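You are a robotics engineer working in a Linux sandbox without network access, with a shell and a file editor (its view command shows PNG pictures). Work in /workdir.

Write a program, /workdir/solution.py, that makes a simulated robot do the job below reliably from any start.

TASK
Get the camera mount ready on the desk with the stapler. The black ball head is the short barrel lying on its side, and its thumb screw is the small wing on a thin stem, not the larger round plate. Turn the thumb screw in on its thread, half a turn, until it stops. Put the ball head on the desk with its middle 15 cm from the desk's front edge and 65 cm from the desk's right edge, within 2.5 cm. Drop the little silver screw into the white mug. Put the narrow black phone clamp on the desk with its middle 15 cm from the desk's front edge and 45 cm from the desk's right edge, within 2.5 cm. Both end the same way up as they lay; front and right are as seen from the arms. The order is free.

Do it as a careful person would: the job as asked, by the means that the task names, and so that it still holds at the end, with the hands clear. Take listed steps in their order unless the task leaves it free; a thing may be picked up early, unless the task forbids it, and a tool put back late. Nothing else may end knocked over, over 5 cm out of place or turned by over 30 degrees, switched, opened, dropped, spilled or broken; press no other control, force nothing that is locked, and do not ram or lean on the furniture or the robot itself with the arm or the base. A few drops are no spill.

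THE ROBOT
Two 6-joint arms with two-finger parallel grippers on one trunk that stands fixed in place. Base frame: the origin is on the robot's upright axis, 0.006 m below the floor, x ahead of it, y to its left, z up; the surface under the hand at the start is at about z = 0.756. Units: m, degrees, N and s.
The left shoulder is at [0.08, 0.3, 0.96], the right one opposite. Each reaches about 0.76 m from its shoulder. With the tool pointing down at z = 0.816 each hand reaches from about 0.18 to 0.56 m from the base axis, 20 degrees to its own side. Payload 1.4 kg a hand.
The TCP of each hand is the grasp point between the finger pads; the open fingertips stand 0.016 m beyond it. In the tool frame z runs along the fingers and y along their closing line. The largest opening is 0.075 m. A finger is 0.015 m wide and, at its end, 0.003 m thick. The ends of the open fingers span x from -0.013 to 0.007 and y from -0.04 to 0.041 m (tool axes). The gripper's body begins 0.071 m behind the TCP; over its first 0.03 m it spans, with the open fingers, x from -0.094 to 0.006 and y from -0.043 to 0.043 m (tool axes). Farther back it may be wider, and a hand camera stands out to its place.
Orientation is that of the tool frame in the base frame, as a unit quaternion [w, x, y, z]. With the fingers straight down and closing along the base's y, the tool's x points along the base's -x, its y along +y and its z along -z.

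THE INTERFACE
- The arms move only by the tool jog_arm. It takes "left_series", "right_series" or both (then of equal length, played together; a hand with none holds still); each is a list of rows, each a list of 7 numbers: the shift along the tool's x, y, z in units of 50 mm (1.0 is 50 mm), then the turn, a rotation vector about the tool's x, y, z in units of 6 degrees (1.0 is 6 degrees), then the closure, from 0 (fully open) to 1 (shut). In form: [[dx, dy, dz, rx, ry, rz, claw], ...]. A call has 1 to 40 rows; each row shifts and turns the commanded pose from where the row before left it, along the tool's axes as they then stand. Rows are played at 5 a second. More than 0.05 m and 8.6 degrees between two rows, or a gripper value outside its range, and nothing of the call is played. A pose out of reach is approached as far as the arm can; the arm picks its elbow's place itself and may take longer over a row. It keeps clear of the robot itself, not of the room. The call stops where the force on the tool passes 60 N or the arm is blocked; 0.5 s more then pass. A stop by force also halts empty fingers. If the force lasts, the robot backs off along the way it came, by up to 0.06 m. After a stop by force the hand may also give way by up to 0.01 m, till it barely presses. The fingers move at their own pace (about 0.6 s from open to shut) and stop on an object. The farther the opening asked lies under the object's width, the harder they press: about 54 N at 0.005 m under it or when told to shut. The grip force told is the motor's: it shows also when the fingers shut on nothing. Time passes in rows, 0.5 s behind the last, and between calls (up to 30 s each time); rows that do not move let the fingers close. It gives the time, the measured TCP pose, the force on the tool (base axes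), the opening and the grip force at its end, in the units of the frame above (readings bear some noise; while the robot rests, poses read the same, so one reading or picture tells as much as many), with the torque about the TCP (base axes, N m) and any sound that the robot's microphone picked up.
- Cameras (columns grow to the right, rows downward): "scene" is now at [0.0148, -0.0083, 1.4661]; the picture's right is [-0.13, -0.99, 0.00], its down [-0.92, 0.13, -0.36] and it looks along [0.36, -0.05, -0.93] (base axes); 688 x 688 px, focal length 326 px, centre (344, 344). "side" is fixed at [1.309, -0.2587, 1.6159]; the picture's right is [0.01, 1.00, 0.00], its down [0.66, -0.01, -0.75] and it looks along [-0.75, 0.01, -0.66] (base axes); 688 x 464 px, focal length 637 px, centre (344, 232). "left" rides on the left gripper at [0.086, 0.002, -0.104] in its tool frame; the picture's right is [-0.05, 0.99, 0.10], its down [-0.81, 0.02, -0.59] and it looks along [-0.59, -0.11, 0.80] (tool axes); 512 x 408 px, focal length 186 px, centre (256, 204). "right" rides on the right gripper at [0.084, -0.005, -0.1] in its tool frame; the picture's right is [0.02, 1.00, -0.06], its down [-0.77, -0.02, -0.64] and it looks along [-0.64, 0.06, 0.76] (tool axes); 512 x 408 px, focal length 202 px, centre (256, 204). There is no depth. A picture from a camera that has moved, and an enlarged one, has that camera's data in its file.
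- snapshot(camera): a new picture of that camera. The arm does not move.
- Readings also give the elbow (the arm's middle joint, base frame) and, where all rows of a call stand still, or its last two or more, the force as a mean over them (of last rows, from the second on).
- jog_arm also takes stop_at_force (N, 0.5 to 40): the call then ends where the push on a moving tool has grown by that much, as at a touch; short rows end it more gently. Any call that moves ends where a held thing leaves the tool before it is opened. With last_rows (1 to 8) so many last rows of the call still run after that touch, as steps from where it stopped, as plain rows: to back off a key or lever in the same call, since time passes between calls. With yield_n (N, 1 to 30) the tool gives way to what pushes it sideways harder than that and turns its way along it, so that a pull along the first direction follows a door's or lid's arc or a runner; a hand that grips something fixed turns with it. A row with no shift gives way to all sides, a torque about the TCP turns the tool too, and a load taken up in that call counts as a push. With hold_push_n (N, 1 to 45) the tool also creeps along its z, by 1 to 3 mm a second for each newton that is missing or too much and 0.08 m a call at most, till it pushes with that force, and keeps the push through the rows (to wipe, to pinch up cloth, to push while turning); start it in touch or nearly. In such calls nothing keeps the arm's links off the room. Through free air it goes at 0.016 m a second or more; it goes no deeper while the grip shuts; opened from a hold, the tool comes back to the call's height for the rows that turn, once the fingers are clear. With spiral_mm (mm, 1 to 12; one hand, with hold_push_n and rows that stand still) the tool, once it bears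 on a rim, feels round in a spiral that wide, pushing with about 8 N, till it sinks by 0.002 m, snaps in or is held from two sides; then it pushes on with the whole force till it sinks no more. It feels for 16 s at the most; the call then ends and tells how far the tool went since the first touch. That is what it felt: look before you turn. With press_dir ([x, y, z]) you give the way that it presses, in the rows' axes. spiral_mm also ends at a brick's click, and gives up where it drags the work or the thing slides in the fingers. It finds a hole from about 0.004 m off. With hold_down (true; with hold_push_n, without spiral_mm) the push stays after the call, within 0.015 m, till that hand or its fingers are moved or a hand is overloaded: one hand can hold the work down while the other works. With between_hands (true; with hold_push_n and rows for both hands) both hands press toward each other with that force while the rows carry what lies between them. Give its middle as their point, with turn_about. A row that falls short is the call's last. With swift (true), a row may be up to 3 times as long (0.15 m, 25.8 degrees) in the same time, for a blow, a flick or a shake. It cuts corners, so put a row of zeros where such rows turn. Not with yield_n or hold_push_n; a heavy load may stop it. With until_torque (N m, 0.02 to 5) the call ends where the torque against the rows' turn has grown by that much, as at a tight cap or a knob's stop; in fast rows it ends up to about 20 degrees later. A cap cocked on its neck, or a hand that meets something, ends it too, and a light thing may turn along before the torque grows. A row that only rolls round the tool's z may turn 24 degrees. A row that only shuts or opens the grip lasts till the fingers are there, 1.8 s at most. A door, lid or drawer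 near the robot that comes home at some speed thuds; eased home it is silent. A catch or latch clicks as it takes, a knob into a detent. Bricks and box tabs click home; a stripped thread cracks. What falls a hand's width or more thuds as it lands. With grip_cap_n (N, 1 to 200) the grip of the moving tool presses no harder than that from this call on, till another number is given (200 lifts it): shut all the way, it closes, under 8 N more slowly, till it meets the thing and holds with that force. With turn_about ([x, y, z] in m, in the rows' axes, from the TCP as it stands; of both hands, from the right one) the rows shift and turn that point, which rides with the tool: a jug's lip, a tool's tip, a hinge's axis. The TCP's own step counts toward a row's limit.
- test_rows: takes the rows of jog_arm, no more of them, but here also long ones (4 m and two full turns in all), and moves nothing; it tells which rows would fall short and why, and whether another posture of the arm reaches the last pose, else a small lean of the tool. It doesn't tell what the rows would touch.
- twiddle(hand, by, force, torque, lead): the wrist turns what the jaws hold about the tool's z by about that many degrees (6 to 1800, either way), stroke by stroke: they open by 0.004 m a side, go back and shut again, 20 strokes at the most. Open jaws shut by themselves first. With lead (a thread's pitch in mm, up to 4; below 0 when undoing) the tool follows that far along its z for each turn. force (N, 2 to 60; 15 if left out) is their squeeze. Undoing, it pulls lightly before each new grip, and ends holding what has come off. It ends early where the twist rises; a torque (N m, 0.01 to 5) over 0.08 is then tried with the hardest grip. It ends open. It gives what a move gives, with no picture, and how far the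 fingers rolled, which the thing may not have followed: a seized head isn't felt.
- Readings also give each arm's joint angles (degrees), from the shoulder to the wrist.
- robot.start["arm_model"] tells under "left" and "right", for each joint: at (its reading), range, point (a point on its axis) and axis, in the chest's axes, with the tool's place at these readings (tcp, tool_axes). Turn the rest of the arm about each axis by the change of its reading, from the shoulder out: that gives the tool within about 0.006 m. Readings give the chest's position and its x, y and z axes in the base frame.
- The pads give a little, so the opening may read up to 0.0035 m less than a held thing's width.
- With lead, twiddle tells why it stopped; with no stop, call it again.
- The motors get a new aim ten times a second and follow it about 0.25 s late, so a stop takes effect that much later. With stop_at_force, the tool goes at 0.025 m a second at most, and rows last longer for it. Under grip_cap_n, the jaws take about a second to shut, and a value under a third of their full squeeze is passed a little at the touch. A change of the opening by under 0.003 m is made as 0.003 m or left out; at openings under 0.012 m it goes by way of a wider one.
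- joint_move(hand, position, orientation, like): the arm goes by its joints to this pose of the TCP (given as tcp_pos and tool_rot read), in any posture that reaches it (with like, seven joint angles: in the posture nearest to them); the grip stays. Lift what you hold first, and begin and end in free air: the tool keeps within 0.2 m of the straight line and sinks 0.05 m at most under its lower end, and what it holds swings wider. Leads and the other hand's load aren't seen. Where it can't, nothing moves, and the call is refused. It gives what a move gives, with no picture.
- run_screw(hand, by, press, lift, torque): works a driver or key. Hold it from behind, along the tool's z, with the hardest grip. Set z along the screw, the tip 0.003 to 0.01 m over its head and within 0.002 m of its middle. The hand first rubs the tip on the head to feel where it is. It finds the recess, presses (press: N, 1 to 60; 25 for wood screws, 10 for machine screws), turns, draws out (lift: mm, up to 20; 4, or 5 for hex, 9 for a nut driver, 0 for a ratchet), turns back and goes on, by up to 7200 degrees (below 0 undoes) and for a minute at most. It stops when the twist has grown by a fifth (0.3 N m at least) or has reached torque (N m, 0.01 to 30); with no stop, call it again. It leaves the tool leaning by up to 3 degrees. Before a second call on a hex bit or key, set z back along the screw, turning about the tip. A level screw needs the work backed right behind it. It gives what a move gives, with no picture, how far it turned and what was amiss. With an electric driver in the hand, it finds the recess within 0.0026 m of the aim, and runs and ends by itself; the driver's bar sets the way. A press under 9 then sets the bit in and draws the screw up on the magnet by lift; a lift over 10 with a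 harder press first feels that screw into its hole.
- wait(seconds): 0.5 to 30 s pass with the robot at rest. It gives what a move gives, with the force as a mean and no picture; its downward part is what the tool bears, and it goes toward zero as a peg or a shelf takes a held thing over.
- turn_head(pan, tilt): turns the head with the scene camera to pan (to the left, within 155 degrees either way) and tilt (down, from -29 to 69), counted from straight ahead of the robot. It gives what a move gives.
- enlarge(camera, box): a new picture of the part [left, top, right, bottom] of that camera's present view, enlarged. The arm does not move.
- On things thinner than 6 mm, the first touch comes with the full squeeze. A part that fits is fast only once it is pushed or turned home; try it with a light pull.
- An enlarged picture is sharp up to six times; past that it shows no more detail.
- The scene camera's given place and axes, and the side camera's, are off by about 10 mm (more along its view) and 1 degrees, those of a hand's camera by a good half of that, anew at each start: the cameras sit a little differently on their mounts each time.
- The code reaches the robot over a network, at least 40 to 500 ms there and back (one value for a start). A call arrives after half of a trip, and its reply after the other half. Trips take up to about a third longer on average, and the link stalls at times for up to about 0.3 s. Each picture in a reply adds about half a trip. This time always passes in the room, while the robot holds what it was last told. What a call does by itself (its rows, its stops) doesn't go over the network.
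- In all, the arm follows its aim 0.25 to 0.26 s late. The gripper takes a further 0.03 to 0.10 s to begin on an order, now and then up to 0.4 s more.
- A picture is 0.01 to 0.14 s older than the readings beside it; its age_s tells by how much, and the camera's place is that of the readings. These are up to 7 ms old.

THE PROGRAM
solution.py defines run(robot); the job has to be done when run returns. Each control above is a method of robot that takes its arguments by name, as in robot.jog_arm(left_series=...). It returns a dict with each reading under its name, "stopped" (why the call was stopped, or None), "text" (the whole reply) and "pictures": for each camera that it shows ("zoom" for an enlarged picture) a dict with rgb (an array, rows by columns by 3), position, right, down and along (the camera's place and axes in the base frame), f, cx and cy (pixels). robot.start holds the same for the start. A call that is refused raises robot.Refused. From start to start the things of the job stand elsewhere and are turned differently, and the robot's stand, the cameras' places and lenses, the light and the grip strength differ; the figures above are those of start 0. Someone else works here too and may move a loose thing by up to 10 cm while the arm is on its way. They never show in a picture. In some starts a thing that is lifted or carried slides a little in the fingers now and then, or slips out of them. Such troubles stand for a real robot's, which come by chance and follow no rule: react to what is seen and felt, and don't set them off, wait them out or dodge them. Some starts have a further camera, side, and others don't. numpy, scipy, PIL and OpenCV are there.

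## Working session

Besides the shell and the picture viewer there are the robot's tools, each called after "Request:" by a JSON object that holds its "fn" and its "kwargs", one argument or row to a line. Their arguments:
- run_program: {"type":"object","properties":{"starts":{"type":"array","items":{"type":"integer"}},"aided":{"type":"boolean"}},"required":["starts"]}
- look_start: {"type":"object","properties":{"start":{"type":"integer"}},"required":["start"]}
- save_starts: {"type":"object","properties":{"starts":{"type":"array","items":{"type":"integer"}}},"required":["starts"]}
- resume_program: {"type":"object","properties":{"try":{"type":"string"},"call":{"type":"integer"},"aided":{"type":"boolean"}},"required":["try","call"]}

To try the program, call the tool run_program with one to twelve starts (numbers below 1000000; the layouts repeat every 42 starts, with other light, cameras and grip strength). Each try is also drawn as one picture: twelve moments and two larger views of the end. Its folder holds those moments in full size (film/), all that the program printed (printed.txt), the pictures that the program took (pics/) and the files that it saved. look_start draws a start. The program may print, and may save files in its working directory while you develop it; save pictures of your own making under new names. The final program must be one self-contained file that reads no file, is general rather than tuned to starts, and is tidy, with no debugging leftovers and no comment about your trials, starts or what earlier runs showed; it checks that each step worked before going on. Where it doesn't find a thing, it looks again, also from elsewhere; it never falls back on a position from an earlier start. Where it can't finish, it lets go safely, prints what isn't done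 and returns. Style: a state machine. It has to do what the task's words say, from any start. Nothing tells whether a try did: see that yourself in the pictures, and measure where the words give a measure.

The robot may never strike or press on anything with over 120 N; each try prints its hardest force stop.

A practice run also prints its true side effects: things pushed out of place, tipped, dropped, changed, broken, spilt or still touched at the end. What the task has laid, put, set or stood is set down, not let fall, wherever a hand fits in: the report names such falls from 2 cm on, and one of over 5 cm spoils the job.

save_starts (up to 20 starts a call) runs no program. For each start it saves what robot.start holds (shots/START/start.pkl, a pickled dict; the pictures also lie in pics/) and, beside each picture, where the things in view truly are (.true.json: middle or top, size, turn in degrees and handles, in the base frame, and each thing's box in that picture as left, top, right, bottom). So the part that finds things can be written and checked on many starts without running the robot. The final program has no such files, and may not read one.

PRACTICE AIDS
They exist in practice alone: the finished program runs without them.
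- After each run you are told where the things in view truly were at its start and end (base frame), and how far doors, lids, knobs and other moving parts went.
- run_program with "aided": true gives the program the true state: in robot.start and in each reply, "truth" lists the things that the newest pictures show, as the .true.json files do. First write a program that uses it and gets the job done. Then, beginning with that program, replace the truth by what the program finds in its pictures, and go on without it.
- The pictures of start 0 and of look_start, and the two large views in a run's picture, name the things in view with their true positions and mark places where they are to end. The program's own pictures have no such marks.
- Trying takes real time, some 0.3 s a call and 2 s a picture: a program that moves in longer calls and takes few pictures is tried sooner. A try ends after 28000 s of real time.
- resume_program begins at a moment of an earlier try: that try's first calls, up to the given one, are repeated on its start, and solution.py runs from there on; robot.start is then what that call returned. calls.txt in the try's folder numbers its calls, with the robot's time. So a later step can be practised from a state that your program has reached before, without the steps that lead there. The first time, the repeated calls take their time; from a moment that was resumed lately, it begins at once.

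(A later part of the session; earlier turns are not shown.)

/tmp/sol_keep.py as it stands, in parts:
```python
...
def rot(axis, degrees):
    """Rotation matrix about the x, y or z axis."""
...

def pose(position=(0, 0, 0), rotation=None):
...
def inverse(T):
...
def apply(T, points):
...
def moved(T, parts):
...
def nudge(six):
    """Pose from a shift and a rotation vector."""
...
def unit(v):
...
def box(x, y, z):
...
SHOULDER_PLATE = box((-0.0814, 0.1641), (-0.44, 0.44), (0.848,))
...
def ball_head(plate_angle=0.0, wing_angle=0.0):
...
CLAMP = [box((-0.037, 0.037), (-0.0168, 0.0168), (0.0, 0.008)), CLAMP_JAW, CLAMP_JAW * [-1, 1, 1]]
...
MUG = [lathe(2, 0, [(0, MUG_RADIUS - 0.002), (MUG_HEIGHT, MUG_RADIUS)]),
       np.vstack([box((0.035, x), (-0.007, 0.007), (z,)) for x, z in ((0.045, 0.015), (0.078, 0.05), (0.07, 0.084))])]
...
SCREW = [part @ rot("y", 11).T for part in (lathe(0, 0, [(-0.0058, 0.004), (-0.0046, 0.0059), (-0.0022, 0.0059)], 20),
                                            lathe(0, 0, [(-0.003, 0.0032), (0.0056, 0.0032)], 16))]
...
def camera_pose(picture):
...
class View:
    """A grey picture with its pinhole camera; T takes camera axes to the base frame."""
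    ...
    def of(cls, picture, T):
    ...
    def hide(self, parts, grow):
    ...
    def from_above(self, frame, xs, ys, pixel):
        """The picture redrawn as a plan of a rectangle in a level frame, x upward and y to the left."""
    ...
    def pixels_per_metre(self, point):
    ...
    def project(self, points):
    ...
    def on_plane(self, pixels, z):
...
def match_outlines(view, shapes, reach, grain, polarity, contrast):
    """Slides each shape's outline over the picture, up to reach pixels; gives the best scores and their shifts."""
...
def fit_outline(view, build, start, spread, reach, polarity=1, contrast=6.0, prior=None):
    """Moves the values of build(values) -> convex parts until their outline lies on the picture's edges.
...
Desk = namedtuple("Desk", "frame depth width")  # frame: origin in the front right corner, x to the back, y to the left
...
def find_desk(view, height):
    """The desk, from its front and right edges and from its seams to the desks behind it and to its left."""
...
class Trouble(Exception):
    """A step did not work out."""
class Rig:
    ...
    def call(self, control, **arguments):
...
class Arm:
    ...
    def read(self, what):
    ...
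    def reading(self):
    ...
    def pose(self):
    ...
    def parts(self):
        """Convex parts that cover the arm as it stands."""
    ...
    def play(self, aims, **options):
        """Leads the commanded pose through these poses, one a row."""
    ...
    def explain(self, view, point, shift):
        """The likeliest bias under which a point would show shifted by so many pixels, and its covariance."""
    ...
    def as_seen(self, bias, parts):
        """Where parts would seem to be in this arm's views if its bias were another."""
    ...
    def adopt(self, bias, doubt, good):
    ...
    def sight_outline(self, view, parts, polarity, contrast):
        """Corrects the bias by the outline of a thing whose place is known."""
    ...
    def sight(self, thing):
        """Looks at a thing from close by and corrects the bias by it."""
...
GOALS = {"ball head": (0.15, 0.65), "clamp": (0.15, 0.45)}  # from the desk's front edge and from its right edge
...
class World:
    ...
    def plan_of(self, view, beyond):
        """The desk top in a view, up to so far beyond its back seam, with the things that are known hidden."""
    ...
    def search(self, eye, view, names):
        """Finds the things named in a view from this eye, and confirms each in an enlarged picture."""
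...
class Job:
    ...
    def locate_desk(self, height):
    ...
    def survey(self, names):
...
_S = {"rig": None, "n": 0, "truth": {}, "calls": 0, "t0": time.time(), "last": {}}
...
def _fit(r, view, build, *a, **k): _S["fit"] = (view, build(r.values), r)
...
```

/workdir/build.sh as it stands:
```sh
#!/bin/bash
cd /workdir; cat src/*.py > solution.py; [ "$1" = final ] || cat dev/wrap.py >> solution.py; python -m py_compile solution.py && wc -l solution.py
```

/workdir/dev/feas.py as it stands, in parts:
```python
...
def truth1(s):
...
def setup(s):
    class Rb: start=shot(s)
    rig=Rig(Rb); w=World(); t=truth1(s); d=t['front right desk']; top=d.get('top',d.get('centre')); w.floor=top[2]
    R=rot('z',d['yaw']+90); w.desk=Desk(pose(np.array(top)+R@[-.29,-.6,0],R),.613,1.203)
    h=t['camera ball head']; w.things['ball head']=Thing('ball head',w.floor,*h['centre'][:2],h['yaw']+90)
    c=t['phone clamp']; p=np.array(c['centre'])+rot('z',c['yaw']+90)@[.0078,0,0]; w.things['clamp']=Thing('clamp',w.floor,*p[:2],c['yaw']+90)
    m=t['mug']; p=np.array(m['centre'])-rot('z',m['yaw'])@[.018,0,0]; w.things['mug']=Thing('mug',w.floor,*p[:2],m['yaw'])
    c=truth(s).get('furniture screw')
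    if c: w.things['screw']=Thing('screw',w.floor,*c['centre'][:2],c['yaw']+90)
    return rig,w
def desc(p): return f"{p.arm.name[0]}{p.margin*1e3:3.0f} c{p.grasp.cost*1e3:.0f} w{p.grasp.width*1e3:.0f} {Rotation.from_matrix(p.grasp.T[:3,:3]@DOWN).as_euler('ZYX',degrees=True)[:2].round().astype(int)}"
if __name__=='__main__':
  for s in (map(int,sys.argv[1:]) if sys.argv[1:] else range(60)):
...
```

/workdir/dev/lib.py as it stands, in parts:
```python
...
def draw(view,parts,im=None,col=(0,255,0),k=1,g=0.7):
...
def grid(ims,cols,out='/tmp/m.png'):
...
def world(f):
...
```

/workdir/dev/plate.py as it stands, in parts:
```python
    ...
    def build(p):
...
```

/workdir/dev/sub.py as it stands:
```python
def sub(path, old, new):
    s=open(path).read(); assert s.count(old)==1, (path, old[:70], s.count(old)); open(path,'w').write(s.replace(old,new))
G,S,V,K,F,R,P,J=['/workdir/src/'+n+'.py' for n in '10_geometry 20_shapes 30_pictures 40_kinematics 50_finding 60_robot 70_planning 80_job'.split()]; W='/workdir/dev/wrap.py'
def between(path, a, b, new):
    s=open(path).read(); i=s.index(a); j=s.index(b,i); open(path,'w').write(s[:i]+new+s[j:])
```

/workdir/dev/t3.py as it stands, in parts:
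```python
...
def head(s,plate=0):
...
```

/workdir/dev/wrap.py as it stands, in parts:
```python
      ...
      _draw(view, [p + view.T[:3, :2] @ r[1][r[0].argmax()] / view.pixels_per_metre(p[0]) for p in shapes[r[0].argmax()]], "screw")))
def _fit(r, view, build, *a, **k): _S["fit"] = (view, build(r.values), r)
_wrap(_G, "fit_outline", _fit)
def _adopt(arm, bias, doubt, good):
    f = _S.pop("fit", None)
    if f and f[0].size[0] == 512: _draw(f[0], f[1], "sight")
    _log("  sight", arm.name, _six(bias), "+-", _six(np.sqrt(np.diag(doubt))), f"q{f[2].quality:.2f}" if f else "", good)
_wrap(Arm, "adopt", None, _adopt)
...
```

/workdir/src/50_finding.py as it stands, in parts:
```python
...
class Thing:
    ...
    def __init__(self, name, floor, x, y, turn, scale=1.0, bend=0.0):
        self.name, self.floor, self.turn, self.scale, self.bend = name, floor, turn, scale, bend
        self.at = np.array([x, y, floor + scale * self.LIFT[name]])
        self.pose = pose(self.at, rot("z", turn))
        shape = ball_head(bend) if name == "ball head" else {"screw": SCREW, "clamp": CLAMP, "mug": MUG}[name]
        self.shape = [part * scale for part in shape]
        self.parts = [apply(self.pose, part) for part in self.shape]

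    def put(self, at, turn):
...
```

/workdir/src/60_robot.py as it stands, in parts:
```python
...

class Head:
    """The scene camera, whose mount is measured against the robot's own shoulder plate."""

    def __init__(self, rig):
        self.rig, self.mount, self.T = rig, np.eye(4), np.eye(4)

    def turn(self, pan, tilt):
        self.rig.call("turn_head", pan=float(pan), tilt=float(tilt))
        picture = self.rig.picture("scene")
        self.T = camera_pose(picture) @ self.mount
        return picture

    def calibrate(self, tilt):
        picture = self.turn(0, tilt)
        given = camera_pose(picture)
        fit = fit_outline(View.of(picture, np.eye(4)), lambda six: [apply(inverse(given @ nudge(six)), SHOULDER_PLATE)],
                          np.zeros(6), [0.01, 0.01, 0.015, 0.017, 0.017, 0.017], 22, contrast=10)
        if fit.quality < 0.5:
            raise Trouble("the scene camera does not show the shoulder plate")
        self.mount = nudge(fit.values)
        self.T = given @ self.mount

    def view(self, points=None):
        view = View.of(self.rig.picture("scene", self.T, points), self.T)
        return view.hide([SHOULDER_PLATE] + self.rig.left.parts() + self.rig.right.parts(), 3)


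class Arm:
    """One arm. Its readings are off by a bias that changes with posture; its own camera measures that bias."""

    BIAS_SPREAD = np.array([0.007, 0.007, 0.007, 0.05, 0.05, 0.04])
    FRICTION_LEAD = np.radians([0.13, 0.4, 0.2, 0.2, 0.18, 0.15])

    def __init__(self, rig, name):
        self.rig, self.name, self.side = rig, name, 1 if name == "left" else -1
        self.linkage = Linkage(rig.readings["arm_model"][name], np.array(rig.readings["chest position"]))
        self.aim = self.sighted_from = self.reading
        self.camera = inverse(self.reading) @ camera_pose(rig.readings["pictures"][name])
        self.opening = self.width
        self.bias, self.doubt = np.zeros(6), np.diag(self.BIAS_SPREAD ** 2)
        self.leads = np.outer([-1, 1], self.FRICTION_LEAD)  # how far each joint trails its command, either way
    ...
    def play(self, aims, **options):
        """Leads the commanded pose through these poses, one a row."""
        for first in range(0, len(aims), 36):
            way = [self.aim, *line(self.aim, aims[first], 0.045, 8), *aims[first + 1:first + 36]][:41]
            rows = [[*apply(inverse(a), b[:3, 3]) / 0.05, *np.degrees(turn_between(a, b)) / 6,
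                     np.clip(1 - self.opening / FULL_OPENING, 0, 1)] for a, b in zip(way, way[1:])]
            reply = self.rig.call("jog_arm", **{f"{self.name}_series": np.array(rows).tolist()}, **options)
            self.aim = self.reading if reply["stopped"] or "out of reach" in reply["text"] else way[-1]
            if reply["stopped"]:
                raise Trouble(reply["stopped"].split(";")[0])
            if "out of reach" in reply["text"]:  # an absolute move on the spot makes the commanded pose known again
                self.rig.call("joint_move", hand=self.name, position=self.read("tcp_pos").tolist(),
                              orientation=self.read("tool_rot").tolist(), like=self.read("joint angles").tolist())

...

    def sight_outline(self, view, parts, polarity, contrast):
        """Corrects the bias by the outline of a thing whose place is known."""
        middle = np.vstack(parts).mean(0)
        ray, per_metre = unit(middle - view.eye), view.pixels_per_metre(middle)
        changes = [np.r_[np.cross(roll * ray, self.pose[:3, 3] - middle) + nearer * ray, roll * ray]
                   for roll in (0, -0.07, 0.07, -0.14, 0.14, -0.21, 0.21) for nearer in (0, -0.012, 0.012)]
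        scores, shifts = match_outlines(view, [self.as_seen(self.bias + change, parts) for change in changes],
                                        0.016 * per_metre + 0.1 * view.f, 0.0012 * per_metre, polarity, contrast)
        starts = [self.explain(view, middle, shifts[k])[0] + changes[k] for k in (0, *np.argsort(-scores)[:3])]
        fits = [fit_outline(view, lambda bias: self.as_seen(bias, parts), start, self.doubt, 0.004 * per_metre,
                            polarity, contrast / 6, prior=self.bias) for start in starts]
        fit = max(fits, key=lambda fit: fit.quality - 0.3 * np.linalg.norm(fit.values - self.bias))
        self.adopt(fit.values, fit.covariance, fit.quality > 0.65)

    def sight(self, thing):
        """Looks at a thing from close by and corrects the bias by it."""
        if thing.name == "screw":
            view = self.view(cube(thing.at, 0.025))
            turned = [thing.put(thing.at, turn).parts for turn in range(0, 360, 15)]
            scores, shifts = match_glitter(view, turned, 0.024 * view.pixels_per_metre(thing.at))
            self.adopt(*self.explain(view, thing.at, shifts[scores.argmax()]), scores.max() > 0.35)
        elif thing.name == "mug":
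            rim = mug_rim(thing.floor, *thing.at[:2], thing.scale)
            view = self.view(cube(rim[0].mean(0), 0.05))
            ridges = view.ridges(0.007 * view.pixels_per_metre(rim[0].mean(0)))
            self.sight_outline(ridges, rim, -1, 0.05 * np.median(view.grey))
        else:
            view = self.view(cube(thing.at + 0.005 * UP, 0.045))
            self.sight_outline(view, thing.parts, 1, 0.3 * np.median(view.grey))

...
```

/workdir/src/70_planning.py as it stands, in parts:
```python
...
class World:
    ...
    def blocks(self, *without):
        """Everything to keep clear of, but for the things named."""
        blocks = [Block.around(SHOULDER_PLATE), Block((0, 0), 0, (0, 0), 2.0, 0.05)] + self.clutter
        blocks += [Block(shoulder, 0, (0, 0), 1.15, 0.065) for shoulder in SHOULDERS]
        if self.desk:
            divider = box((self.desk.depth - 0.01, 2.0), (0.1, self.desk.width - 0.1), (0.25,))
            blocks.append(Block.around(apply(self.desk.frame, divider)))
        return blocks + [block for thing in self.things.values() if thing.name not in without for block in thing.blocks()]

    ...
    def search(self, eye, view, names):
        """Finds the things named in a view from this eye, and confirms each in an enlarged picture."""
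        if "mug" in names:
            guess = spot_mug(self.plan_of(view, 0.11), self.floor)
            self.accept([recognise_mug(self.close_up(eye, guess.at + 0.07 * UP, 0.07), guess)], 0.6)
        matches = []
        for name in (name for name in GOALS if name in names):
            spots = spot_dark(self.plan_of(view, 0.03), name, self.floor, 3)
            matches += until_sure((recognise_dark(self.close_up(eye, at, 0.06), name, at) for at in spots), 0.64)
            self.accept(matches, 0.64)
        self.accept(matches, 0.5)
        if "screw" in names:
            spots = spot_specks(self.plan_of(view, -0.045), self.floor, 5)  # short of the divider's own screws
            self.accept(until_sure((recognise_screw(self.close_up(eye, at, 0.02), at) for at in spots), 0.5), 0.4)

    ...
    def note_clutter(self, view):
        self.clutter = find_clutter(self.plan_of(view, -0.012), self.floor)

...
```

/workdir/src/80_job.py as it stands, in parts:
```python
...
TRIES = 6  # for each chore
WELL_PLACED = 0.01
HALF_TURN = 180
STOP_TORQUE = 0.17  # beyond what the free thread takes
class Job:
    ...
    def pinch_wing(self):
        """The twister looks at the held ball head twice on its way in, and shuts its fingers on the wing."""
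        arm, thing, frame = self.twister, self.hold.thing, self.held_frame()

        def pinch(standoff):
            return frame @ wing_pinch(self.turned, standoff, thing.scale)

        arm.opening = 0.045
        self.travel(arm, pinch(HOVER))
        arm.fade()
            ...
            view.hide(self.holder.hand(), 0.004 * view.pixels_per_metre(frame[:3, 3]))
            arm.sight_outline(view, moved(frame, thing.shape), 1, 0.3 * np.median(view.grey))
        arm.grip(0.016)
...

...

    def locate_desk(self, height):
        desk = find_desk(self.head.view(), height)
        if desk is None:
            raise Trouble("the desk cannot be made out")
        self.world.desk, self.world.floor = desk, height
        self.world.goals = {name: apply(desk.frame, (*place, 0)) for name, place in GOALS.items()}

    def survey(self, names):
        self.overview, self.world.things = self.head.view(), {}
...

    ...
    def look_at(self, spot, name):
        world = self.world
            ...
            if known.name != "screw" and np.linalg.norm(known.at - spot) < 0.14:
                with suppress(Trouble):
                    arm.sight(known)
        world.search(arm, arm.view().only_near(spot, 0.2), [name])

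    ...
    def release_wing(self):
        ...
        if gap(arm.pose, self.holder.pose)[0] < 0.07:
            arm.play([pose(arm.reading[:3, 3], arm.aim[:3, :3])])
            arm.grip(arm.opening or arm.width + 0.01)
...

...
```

View /tmp/m.png

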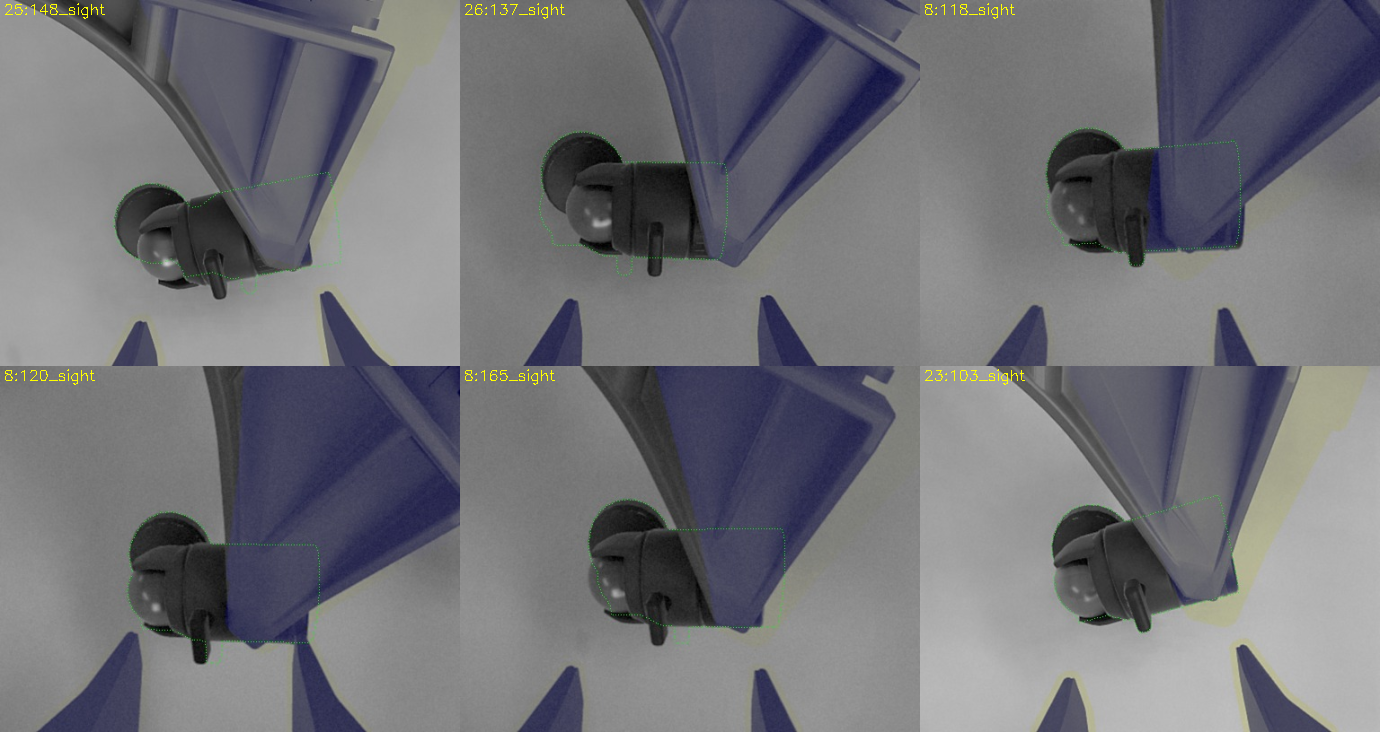

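```bash
cd /workdir && python - <<'E'
import re,glob,numpy as np
exec(open('/workdir/dev/feas.py').read().split("if __name__")[0])
for f in sorted(glob.glob('runs/01[345]_start*/trace.txt')):
    s=int(re.search(r'start(\d+)',f).group(1)); L=open(f).read().split('\n')
    d=[l for l in L if ' desk ' in l][-1]; v=[float(x) for x in re.findall(r'-?[\d.]+',d.split('desk')[1])]
    t=truth1(s)['front right desk']; top=np.array(t.get('top',t.get('centre'))); R=rot('z',t['yaw']+90)
    g=top+R@[-.14,-.15,0]; m=np.array(v[:3])/1000+rot('z',v[3])@[.15,.45,0]
    # camera error from the ball head as last seen
    b=[l for l in L if 'dark ball head' in l][-1]; b=np.array([float(x) for x in re.findall(r'-?[\d.]+',b.split('head')[1])[:3]])
    tb=[l for l in L if '~ camera ball head' in l][-1]; tb=np.array([float(x) for x in re.findall(r'-?[\d.]+',tb.split('head')[1])[:3]])*1000
    print(f[5:16],'goal err',np.round(1000*(m-g)),'cam err',np.round(b-tb)[:2],'net',np.round(1000*(m-g)-(b-tb))[:2],'yaw',round(v[3]-t['yaw']-90,1),v[4:], re.sub(' +',' ',[l for l in L if 'things' in l][-1][20:60]))
E
```

```text
013_start13 goal err [-2.  3.  1.] cam err [-2. -1.] net [0. 4.] yaw -0.1 [608.0, 1194.0] ball head [-3 2] clamp [2 2] False clutt
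013_start14 goal err [-3.  6.  0.] cam err [-3.  0.] net [-0.  6.] yaw -0.5 [606.0, 1188.0] ball head [7 -0] clamp [4 -8] False clut
013_start18 goal err [ 3. -5. -1.] cam err [1. 0.] net [ 2. -5.] yaw 0.4 [616.0, 1208.0] ball head [1 1] clamp [1 5] False clutte
013_start2/ goal err [-2. -3.  0.] cam err [-1.  1.] net [-1. -4.] yaw -0.3 [612.0, 1200.0] ball head [-1 2] clamp [-4 -3] False clu
013_start20 goal err [-3. -3. -1.] cam err [ 0. -1.] net [-3. -2.] yaw -0.1 [616.0, 1208.0] ball head [-1 2] clamp [399 11] False cl
013_start22 goal err [ 1. -3.  2.] cam err [-1.  0.] net [ 2. -3.] yaw 0.3 [610.0, 1198.0] ball head [6 3] clamp [-3 -1] False clut
013_start27 goal err [-1. -1.  0.] cam err [-1.  1.] net [ 0. -2.] yaw 0.3 [612.0, 1200.0] ball head [6 3] clamp [7 -0] False clutt
013_start30 goal err [-1. -2.  1.] cam err [-2.  1.] net [ 1. -3.] yaw 0.5 [610.0, 1196.0] ball head [1 3] clamp [355 -211] False c
013_start32 goal err [ 1. -2.  1.] cam err [-2.  0.] net [ 3. -2.] yaw 0.4 [610.0, 1198.0] ball head [2 2] True clutter 3
013_start4/ goal err [1. 1. 0.] cam err [1. 0.] net [-0.  1.] yaw -0.4 [614.0, 1204.0] ball head [-1 6] clamp [-0 3] False clut
014_start11 goal err [-1. -1.  2.] cam err [-2.  1.] net [ 1. -2.] yaw 0.1 [610.0, 1196.0] ball head [5 2] clamp [-5 1] False clutt
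014_start12 goal err [-5.  2.  2.] cam err [-1.  0.] net [-4.  2.] yaw -0.1 [612.0, 1200.0] ball head [-1 -2] clamp [5 -4] False clu
014_start16 goal err [ 1. -2.  1.] cam err [-2. -2.] net [3. 0.] yaw 0.2 [612.0, 1202.0] ball head [3 2] clamp [1 0] False clutte
014_start17 goal err [-5. -7.  1.] cam err [-1. -1.] net [-4. -6.] yaw 0.1 [616.0, 1208.0] ball head [9 1] clamp [-1 -2] False clut
014_start19 goal err [-2. -1.  1.] cam err [-1.  1.] net [-1. -2.] yaw -0.2 [610.0, 1196.0] ball head [1 -2] clamp [2 -5] False clut
014_start20 goal err [-3. -3.  0.] cam err [0. 0.] net [-3. -3.] yaw -0.1 [616.0, 1208.0] ball head [1 3] clamp [2 1] False clutte
014_start22 goal err [ 1. -3.  2.] cam err [-2.  0.] net [ 3. -3.] yaw 0.3 [610.0, 1198.0] ball head [2 -3] clamp [-4 6] False clut
014_start30 goal err [ 1. -0.  1.] cam err [-1.  1.] net [ 2. -1.] yaw 0.5 [608.0, 1194.0] ball head [2 5] clamp [2 -2] False clutt
014_start32 goal err [ 1. -0.  2.] cam err [-2.  1.] net [ 3. -1.] yaw 0.4 [610.0, 1196.0] ball head [4 0] clamp [9 5] False clutte
014_start36 goal err [-1.  1.  0.] cam err [-1. -1.] net [0. 2.] yaw 0.0 [612.0, 1200.0] ball head [6 -4] clamp [3 -1] False clut
015_start21 goal err [-1. -0.  1.] cam err [-2.  0.] net [ 1. -0.] yaw 0.4 [608.0, 1194.0] ball head [0 2] clamp [6 0] False clutte
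015_start23 goal err [ 0. -7.  0.] cam err [0. 0.] net [ 0. -7.] yaw -0.1 [614.0, 1206.0] ball head [4 3] clamp [-7 -6] False clut
015_start24 goal err [-1. -4.  0.] cam err [1. 0.] net [-2. -4.] yaw 0.3 [614.0, 1204.0] ball head [1 2] clamp [-2 -3] False clut
015_start25 goal err [-2.  1.  1.] cam err [-1.  1.] net [-1.  0.] yaw 0.0 [610.0, 1198.0] ball head [2 0] clamp [0 6] False clutte
015_start26 goal err [-6.  3.  0.] cam err [-3. -1.] net [-3.  4.] yaw 0.2 [610.0, 1196.0] ball head [3 1] clamp [0 -4] False clutt
015_start28 goal err [-1. -3.  2.] cam err [0. 0.] net [-1. -3.] yaw 0.0 [614.0, 1204.0] ball head [4 1] clamp [-0 -3] False clut
015_start29 goal err [  0. -12.   0.] cam err [1. 1.] net [ -1. -13.] yaw -0.2 [618.0, 1214.0] ball head [3 -0] clamp [-1 -4] False clu
015_start31 goal err [-1. -2.  1.] cam err [-1.  1.] net [-0. -3.] yaw -0.1 [612.0, 1200.0] ball head [1 4] clamp [2 1] False clutte
015_start33 goal err [0. 2. 1.] cam err [-2.  1.] net [2. 1.] yaw 0.4 [608.0, 1194.0] ball head [3 4] clamp [5 7] False clutte
015_start8/ goal err [-0. -5.  2.] cam err [ 0. -1.] net [-0. -4.] yaw -0.1 [616.0, 1208.0] ball head [2 -2] False clutter 2
```

```bash
cd /workdir && cat > /tmp/a.py <<'E'
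exec(open('/workdir/dev/feas.py').read().split("if __name")[0])
from PIL import Image
def pic(f):
    d=json.load(open(f[:-4]+'.json')); d['rgb']=np.array(Image.open(f).convert('RGB')); return d
ims=[]
for r in ('015_start29','015_start23','014_start17','013_start14'):
    job=world(sorted(glob.glob(f'runs/{r}/fits/*_world.pkl'))[0]); w=job.world
    fs=sorted(glob.glob(f'runs/{r}/pics/*scene.png'))
    v=View.of(pic(fs[4]),job.head.T)
    t=truth1(int(r[9:]))['front right desk']; top=np.array(t.get('top',t.get('centre'))); R=rot('z',t['yaw']+90); print(t.get('size'))
    fr=pose(top+R@[-.29,-.6,0],R)
    p=v.from_above(fr,(-.06,1.0),(-.08,.08),.0012); im=draw(p,[],g=1); im[::20,round(.08/.0012)]=(0,255,0); ims.append(im)
    p=v.from_above(fr,(-.06,1.0),(1.12,1.28),.0012); im=draw(p,[],g=1); im[::20,round(.08/.0012)]=(0,255,0); im[round(1/.0012),::20]=(0,255,0); ims.append(im)
grid(ims,8)
E
python /tmp/a.py
```

```text
[1.16, 0.56]
[1.16, 0.56]
[1.16, 0.56]Traceback (most recent call last):
  File "/tmp/a.py", line 7, in <module>
    job=world(sorted(glob.glob(f'runs/{r}/fits/*_world.pkl'))[0]); w=job.world
              ~~~~~~~~~~~~~~~~~~~~~~~~~~~~~~~~~~~~~~~~~~~~~~~^^^
IndexError: list index out of range
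```

View /tmp/m.png

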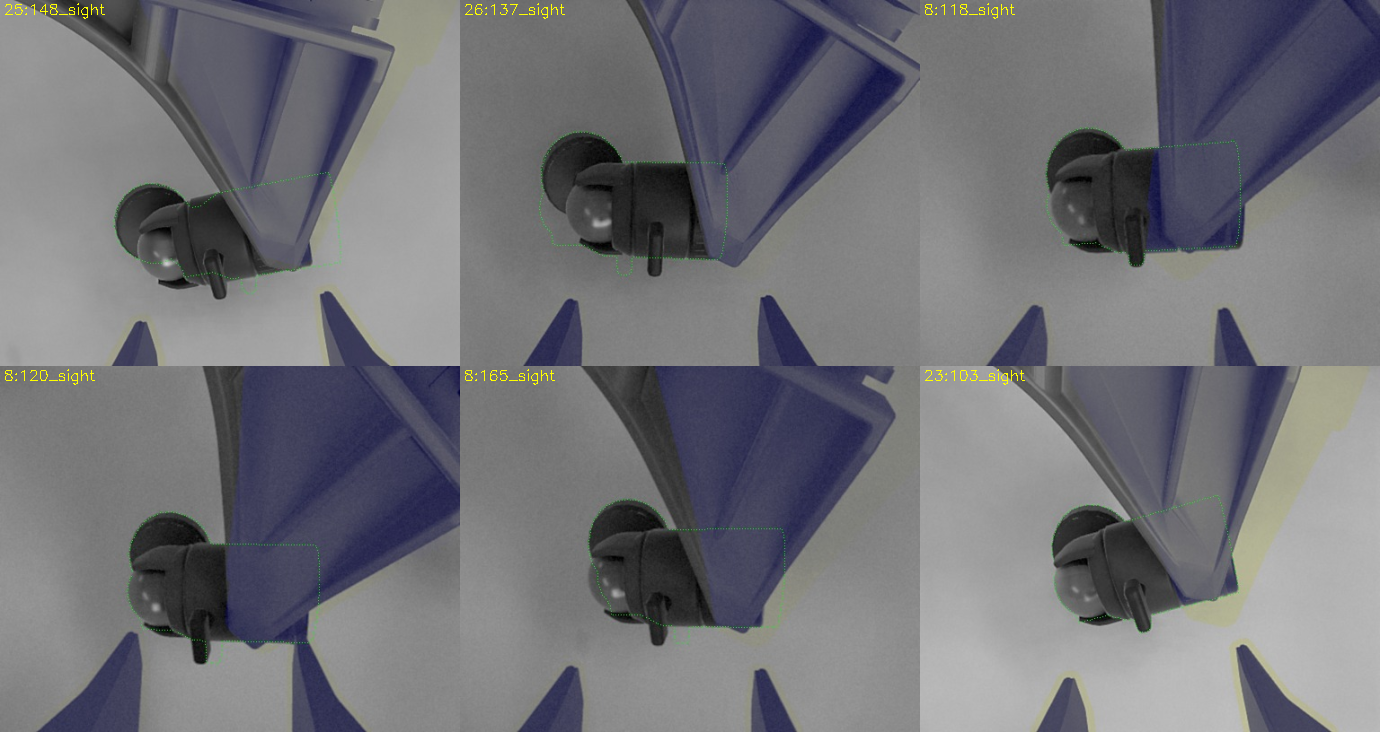

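```bash
cd /workdir && sed -i "s/013_start14/015_start26/" /tmp/a.py && python /tmp/a.py
```

```text
[1.16, 0.56]
[1.16, 0.56]
[1.16, 0.56]
[1.16, 0.56]
```

View /tmp/m.png

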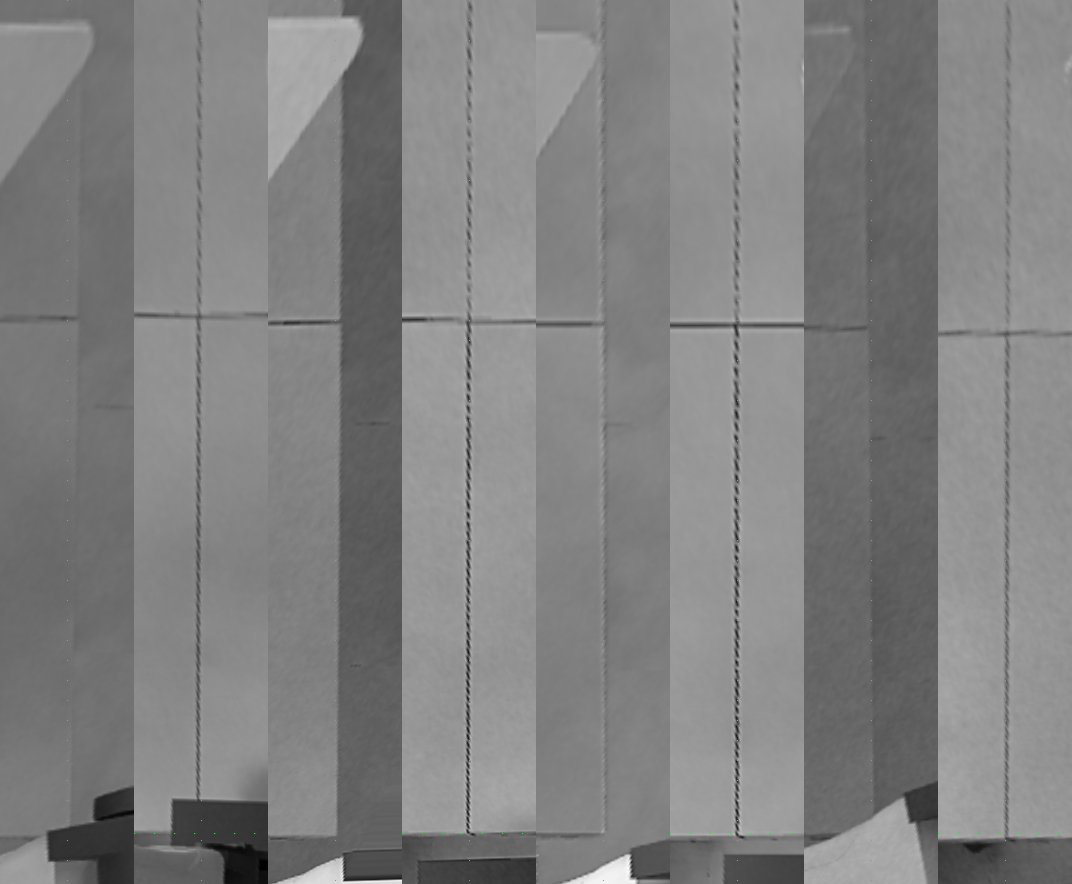

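```bash
cd /workdir && cat src/00_head.py && cat > /tmp/b.py <<'E'
exec(open('/workdir/dev/feas.py').read().split("if __name")[0])
from PIL import Image
from scipy.linalg import block_diag
import re
def pic(f):
    d=json.load(open(f[:-4]+'.json')); d['rgb']=np.array(Image.open(f).convert('RGB')); return d
pol=int(sys.argv[1]); con=float(sys.argv[2]); res=[]
for r in sorted(glob.glob('runs/01[45]_start*')):
    job=world(sorted(glob.glob(f'{r}/fits/*_world.pkl'))[0]); w=job.world
    fs=sorted(glob.glob(f'{r}/pics/*scene.png')); p=pic(fs[4]); given=camera_pose(p)
    fit=fit_outline(View.of(pic(fs[2]), np.eye(4)), lambda six: [apply(inverse(given @ nudge(six)), SHOULDER_PLATE)], np.zeros(6), [0.01, 0.01, 0.015, 0.017, 0.017, 0.017], 22, contrast=10)
    T=given@nudge(fit.values); v=View.of(p,T); v.hide([SHOULDER_PLATE]+job.rig.left.parts()+job.rig.right.parts(),3)
    def desk_of(x): return Desk(w.desk.frame@pose((x[6],x[7],0),rot('z',x[8])),w.desk.depth+x[9],w.desk.width+x[10])
    def seen(x):
        d=desk_of(x); return moved(T@inverse(given@nudge(x[:6]))@d.frame,[box((0,d.depth),(0,d.width),(0,))])
    f2=fit_outline(v,seen,np.r_[fit.values,np.zeros(5)],block_diag(fit.covariance,np.diag([.01,.01,1,.01,.01])**2),4,pol,con)
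    d=desk_of(f2.values); v2=View.of(p,given@nudge(f2.values[:6]))
    t=truth1(int(r[14:]))['front right desk']; top=np.array(t.get('top',t.get('centre'))); R=rot('z',t['yaw']+90)
    L=open(r+'/trace.txt').read().split('\n')
    b=[l for l in L if 'dark ball head' in l][-1]; b=np.array([float(x) for x in re.findall(r'-?[\d.]+',b.split('head')[1])[:3]])
    tb=[l for l in L if '~ camera ball head' in l][-1]; tb=np.array([float(x) for x in re.findall(r'-?[\d.]+',tb.split('head')[1])[:3]])*1000
    g=top+R@[-.14,-.15,0]+(b-tb)*[.001,.001,0]; g[2]=w.floor
    old=apply(w.desk.frame,(.15,.45,0))-g; new=apply(d.frame,(.15,.45,0))-v2.on_plane(v.project(g),w.floor)
    c=truth1(int(r[14:]))['phone clamp']; pc=np.array(c['centre'])+rot('z',c['yaw']+90)@[.0078,0,0]
    e=''
    if 'clamp' in w.things: a=w.things['clamp'].at; e=f"clamp {np.round(1e3*(a-pc))[:2]} -> {np.round(1e3*(v2.on_plane(v.project(a),w.floor)-pc))[:2]}"
    res.append([*old[:2],*new[:2]])
    if len(sys.argv)>3: print(r[5:],np.round(old*1e3)[:2],np.round(new*1e3)[:2],f'q{f2.quality:.2f} {d.depth:.3f} {d.width:.3f}',np.degrees(f2.values[3:6]-fit.values[3:]).round(2),e)
res=np.array(res)*1e3; print(pol,con,'mean',res.mean(0).round(1),'std',res.std(0).round(1),'max',np.abs(res).max(0).round(1))
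E
python /tmp/b.py -1 3 v; python /tmp/b.py 0 3; python /tmp/b.py -1 1.5
```

```text
"""Gets the camera mount ready: thumb screw turned in, ball head and phone clamp in their places, screw in the mug."""

import math
from collections import Counter, namedtuple
from contextlib import suppress

import cv2
import numpy as np
from scipy import ndimage
from scipy.spatial.transform import Rotation

014_start11 [ 1. -2.] [ 1. -1.] q0.97 0.605 1.196 [ 0.1  -0.08  0.05] clamp [-1.  1.] -> [-0.  1.]
014_start12 [-4.  2.] [ 1. -1.] q0.95 0.605 1.198 [ 0.22  0.05 -0.03] clamp [-3.  1.] -> [ 1. -0.]
014_start16 [2. 0.] [-1. -0.] q0.81 0.609 1.199 [ 0.1  0.  -0. ] clamp [-1. -1.] -> [ 0. -2.]
014_start17 [-4. -6.] [ 1. -2.] q0.98 0.608 1.201 [ 0.35  0.02 -0.01] clamp [-3. -1.] -> [ 1. -2.]
014_start19 [-2. -2.] [-2. -2.] q0.93 0.606 1.198 [ 0.13 -0.05  0.03] clamp [-2. -0.] -> [-1. -1.]
014_start20 [-3. -3.] [ 1. -3.] q0.97 0.609 1.203 [ 0.1  -0.02  0.01] clamp [ 3. -0.] -> [ 5. -1.]
014_start22 [ 3. -3.] [ 2. -1.] q0.93 0.605 1.197 [ 0.04 -0.04  0.02] clamp [ 0. -1.] -> [ 0. -2.]
014_start30 [ 2. -1.] [-0. -2.] q0.93 0.605 1.196 [ 0.15 -0.06  0.03] clamp [-4.  2.] -> [-3.  1.]
014_start32 [ 3. -1.] [ 2. -2.] q0.97 0.605 1.196 [ 0.08 -0.04  0.02] 
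014_start36 [-0.  2.] [ 1. -1.] q0.97 0.608 1.201 [ 0.11  0.07 -0.04] clamp [ 0. -1.] -> [ 1. -0.]
015_start21 [ 1. -1.] [ 2. -0.] q0.93 0.604 1.196 [ 0.25 -0.05  0.03] clamp [-4. -1.] -> [-2. -2.]
015_start23 [-0. -7.] [ 0. -4.] q0.98 0.608 1.202 [ 0.03 -0.05  0.03] clamp [ 5. -0.] -> [ 5. -1.]
015_start24 [-2. -4.] [-2. -3.] q0.77 0.609 1.200 [ 0.11 -0.02  0.01] clamp [1. 1.] -> [2. 0.]
015_start25 [-1.  0.] [ 0. -1.] q0.96 0.605 1.197 [ 0.08 -0.04  0.02] clamp [-2. -0.] -> [-2. -1.]
015_start26 [-4.  4.] [ 2. -0.] q0.96 0.603 1.198 [ 0.33 -0.07  0.05] clamp [-3.  2.] -> [ 0. -1.]
015_start28 [-1. -2.] [ 1. -2.] q0.95 0.608 1.200 [-0.03  0.02 -0.01] clamp [ 0. -2.] -> [ 0. -2.]
015_start29 [ -0. -12.] [ -3. -10.] q0.82 0.615 1.209 [ 0.02 -0.02  0.01] clamp [ 5. -1.] -> [ 5. -2.]
015_start31 [-1. -3.] [ 1. -2.] q0.95 0.606 1.198 [ 0.08 -0.    0.  ] clamp [-2.  0.] -> [-1. -0.]
015_start33 [3. 1.] [ 0. -1.] q0.93 0.606 1.196 [ 0.1  -0.04  0.03] clamp [-1. -0.] -> [ 0. -1.]
015_start8 [ 0. -4.] [-0. -5.] q0.81 0.611 1.205 [ 0.09  0.01 -0.  ] 
-1 3.0 mean [-0.4 -2.1  0.3 -2.3] std [2.2 3.5 1.5 2.1] max [ 4.3 12.3  3.   9.7]
0 3.0 mean [-0.4 -2.1 -0.  -2.6] std [2.2 3.5 2.7 2.2] max [ 4.3 12.3  6.4  7.9]
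-1 1.5 mean [-0.4 -2.1  0.3 -2.2] std [2.2 3.5 1.4 2. ] max [ 4.3 12.3  3.1  9.2]
```

```bash
cd /workdir && grep -n "head\.\(turn\|mount\)\|find_desk" src/*.py; python - <<'E'
exec(open('/workdir/dev/sub.py').read())
sub('/workdir/src/00_head.py','from scipy import ndimage\n','from scipy import ndimage\nfrom scipy.linalg import block_diag\n')
between(R,'class Head:','    def view(self, points=None):\n        view = View.of(self.rig.picture("scene"','''class Head:
    """The scene camera, whose mount is measured against the robot's own shoulder plate and the desk's rectangle."""

    def __init__(self, rig):
        self.rig = rig
        self.given = self.mount = self.T = None

    def calibrate(self, tilt):
        self.rig.call("turn_head", pan=0.0, tilt=float(tilt))
        picture = self.rig.picture("scene")
        self.given = camera_pose(picture)

        def seen(mount):
            return [apply(inverse(self.given @ nudge(mount)), SHOULDER_PLATE)]

        spread = [0.01, 0.01, 0.015, 0.017, 0.017, 0.017]
        self.mount = fit_outline(View.of(picture, np.eye(4)), seen, np.zeros(6), spread, 22, contrast=10)
        if self.mount.quality < 0.5:
            raise Trouble("the scene camera does not show the shoulder plate")
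        self.T = self.given @ nudge(self.mount.values)

    def measure_desk(self, height):
        view = self.view()
        rough = find_desk(view, height)
        if rough is None:
            raise Trouble("the desk cannot be made out")

        def desk(x, y, turn, depth, width):
            return Desk(rough.frame @ pose((x, y, 0), rot("z", turn)), depth, width)

        def seen(values):
            frame, depth, width = desk(*values[6:])
            return [apply(view.T @ inverse(self.given @ nudge(values[:6])) @ frame, box((0, depth), (0, width), (0,)))]

        spread = block_diag(self.mount.covariance, np.diag([0.01, 0.01, 1, 0.01, 0.01]) ** 2)
        fit = fit_outline(view, seen, [*self.mount.values, 0, 0, 0, rough.depth, rough.width], spread, 4, -1, 2)
        self.T = self.given @ nudge(fit.values[:6])
        return desk(*fit.values[6:])

''')
between(J,'    def locate_desk(self, height):','    def survey(','''    def locate_desk(self, height):
        world = self.world
        world.desk, world.floor = self.head.measure_desk(height), height
        world.goals = {name: apply(world.desk.frame, (*place, 0)) for name, place in GOALS.items()}

''')
sub(P,'box((self.desk.depth - 0.01, 2.0)','box((self.desk.depth - 0.005, 2.0)')
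sub(P,'self.plan_of(view, -0.045)','self.plan_of(view, -0.04)')
sub(P,'self.plan_of(view, -0.012)','self.plan_of(view, -0.008)')
sub(J,'WELL_PLACED = 0.01\n','WELL_PLACED = 0.008\n')
# plate swing
between(R,'    def sight_outline(self, view, parts, polarity, contrast):','    def sight(self, thing):','''    def sight_outline(self, view, parts, polarity, contrast, swings=(0,)):
        """Corrects the bias by the outline of a thing whose place is known; parts(swing) allows for a loose plate."""
        middle = np.vstack(parts(0)).mean(0)
        ray, per_metre = unit(middle - view.eye), view.pixels_per_metre(middle)
        prior, spread = np.r_[self.bias, 0], block_diag(self.doubt, (5 + max(swings)) ** 2)

        def seen(values):
            return self.as_seen(values[:6], parts(values[6]))

        changes = [np.r_[np.cross(roll * ray, self.pose[:3, 3] - middle) + nearer * ray, roll * ray, swing]
                   for swing in swings for roll in (0, -0.07, 0.07, -0.14, 0.14, -0.21, 0.21)
                   for nearer in (0, -0.012, 0.012)]
        scores, shifts = match_outlines(view, [seen(prior + change) for change in changes],
                                        0.016 * per_metre + 0.1 * view.f, 0.0012 * per_metre, polarity, contrast)
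        starts = [np.r_[self.explain(view, middle, shifts[k])[0], 0] + changes[k]
                  for k in (0, *np.argsort(-scores)[:2 + len(swings)])]
        fits = [fit_outline(view, seen, start, spread, 0.004 * per_metre, polarity, contrast / 6, prior)
                for start in starts]
        fit = max(fits, key=lambda fit: fit.quality - 0.3 * np.linalg.norm(fit.values[:6] - self.bias))
        self.adopt(fit.values[:6], fit.covariance[:6, :6], fit.quality > 0.65)

''')
sub(R,'self.sight_outline(ridges, rim, -1,','self.sight_outline(ridges, lambda _: rim, -1,')
sub(R,'self.sight_outline(view, thing.parts, 1,','self.sight_outline(view, lambda swing: moved(thing.pose, thing.swung(swing)), 1,')
sub(J,'arm.sight_outline(view, moved(frame, thing.shape), 1, 0.3 * np.median(view.grey))',
 'arm.sight_outline(view, lambda swing: moved(frame, thing.swung(swing)), 1, 0.3 * np.median(view.grey),\n                              swings=(0, 12, 24, 40))')
sub(F,'''        shape = ball_head(bend) if name == "ball head" else {"screw": SCREW, "clamp": CLAMP, "mug": MUG}[name]
        self.shape = [part * scale for part in shape]
        self.parts = [apply(self.pose, part) for part in self.shape]
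''','''        self.shape = self.swung(0)
        self.parts = moved(self.pose, self.shape)

    def swung(self, angle):
        """The shape, with the ball head's camera plate swung on by an angle."""
        rigid = {"screw": SCREW, "clamp": CLAMP, "mug": MUG}
        return [part * self.scale for part in rigid.get(self.name) or ball_head(self.bend + angle)]
''')
sub(J,'arm.play([pose(arm.reading[:3, 3], arm.aim[:3, :3])])','arm.play([arm.reading])')
sub(R,'''                self.rig.call("joint_move", hand=self.name, position=self.read("tcp_pos").tolist(),
                              orientation=self.read("tool_rot").tolist(), like=self.read("joint angles").tolist())''','''                with suppress(Trouble):
                    self.rig.call("joint_move", hand=self.name, position=self.read("tcp_pos").tolist(),
                                  orientation=self.read("tool_rot").tolist(), like=self.read("joint angles").tolist())''')
sub(W,'''f"q{f[2].quality:.2f}" if f else "", good)''','''f"q{f[2].quality:.2f} sw{f[2].values[-1]:.0f}" if f else "", good)''')
sub(W,'''def _fit(r, view, build, *a, **k): _S["fit"] = (view, build(r.values), r)''','''def _fit(r, view, build, *a, **k):
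    _S["fit"] = (view, build(r.values), r); _S["fits"] = _S.get("fits", [])[-9:] + [_S["fit"]]''')
sub(W,'''    f = _S.pop("fit", None)
''','''    f = _S.pop("fit", None)
    f = next((x for x in _S.get("fits", []) if np.array_equal(x[2].values[:6], bias)), None)
''')
E
./build.sh; python -c "import pyflakes" 2>&1; python -c "import pycodestyle" 2>&1
```

```text
src/50_finding.py:26:def find_desk(view, height):
src/80_job.py:261:        desk = find_desk(self.head.view(), height)
1902 solution.py
Traceback (most recent call last):
  File "<string>", line 1, in <module>
    import pyflakes
ModuleNotFoundError: No module named 'pyflakes'
Traceback (most recent call last):
  File "<string>", line 1, in <module>
    import pycodestyle
ModuleNotFoundError: No module named 'pycodestyle'
```

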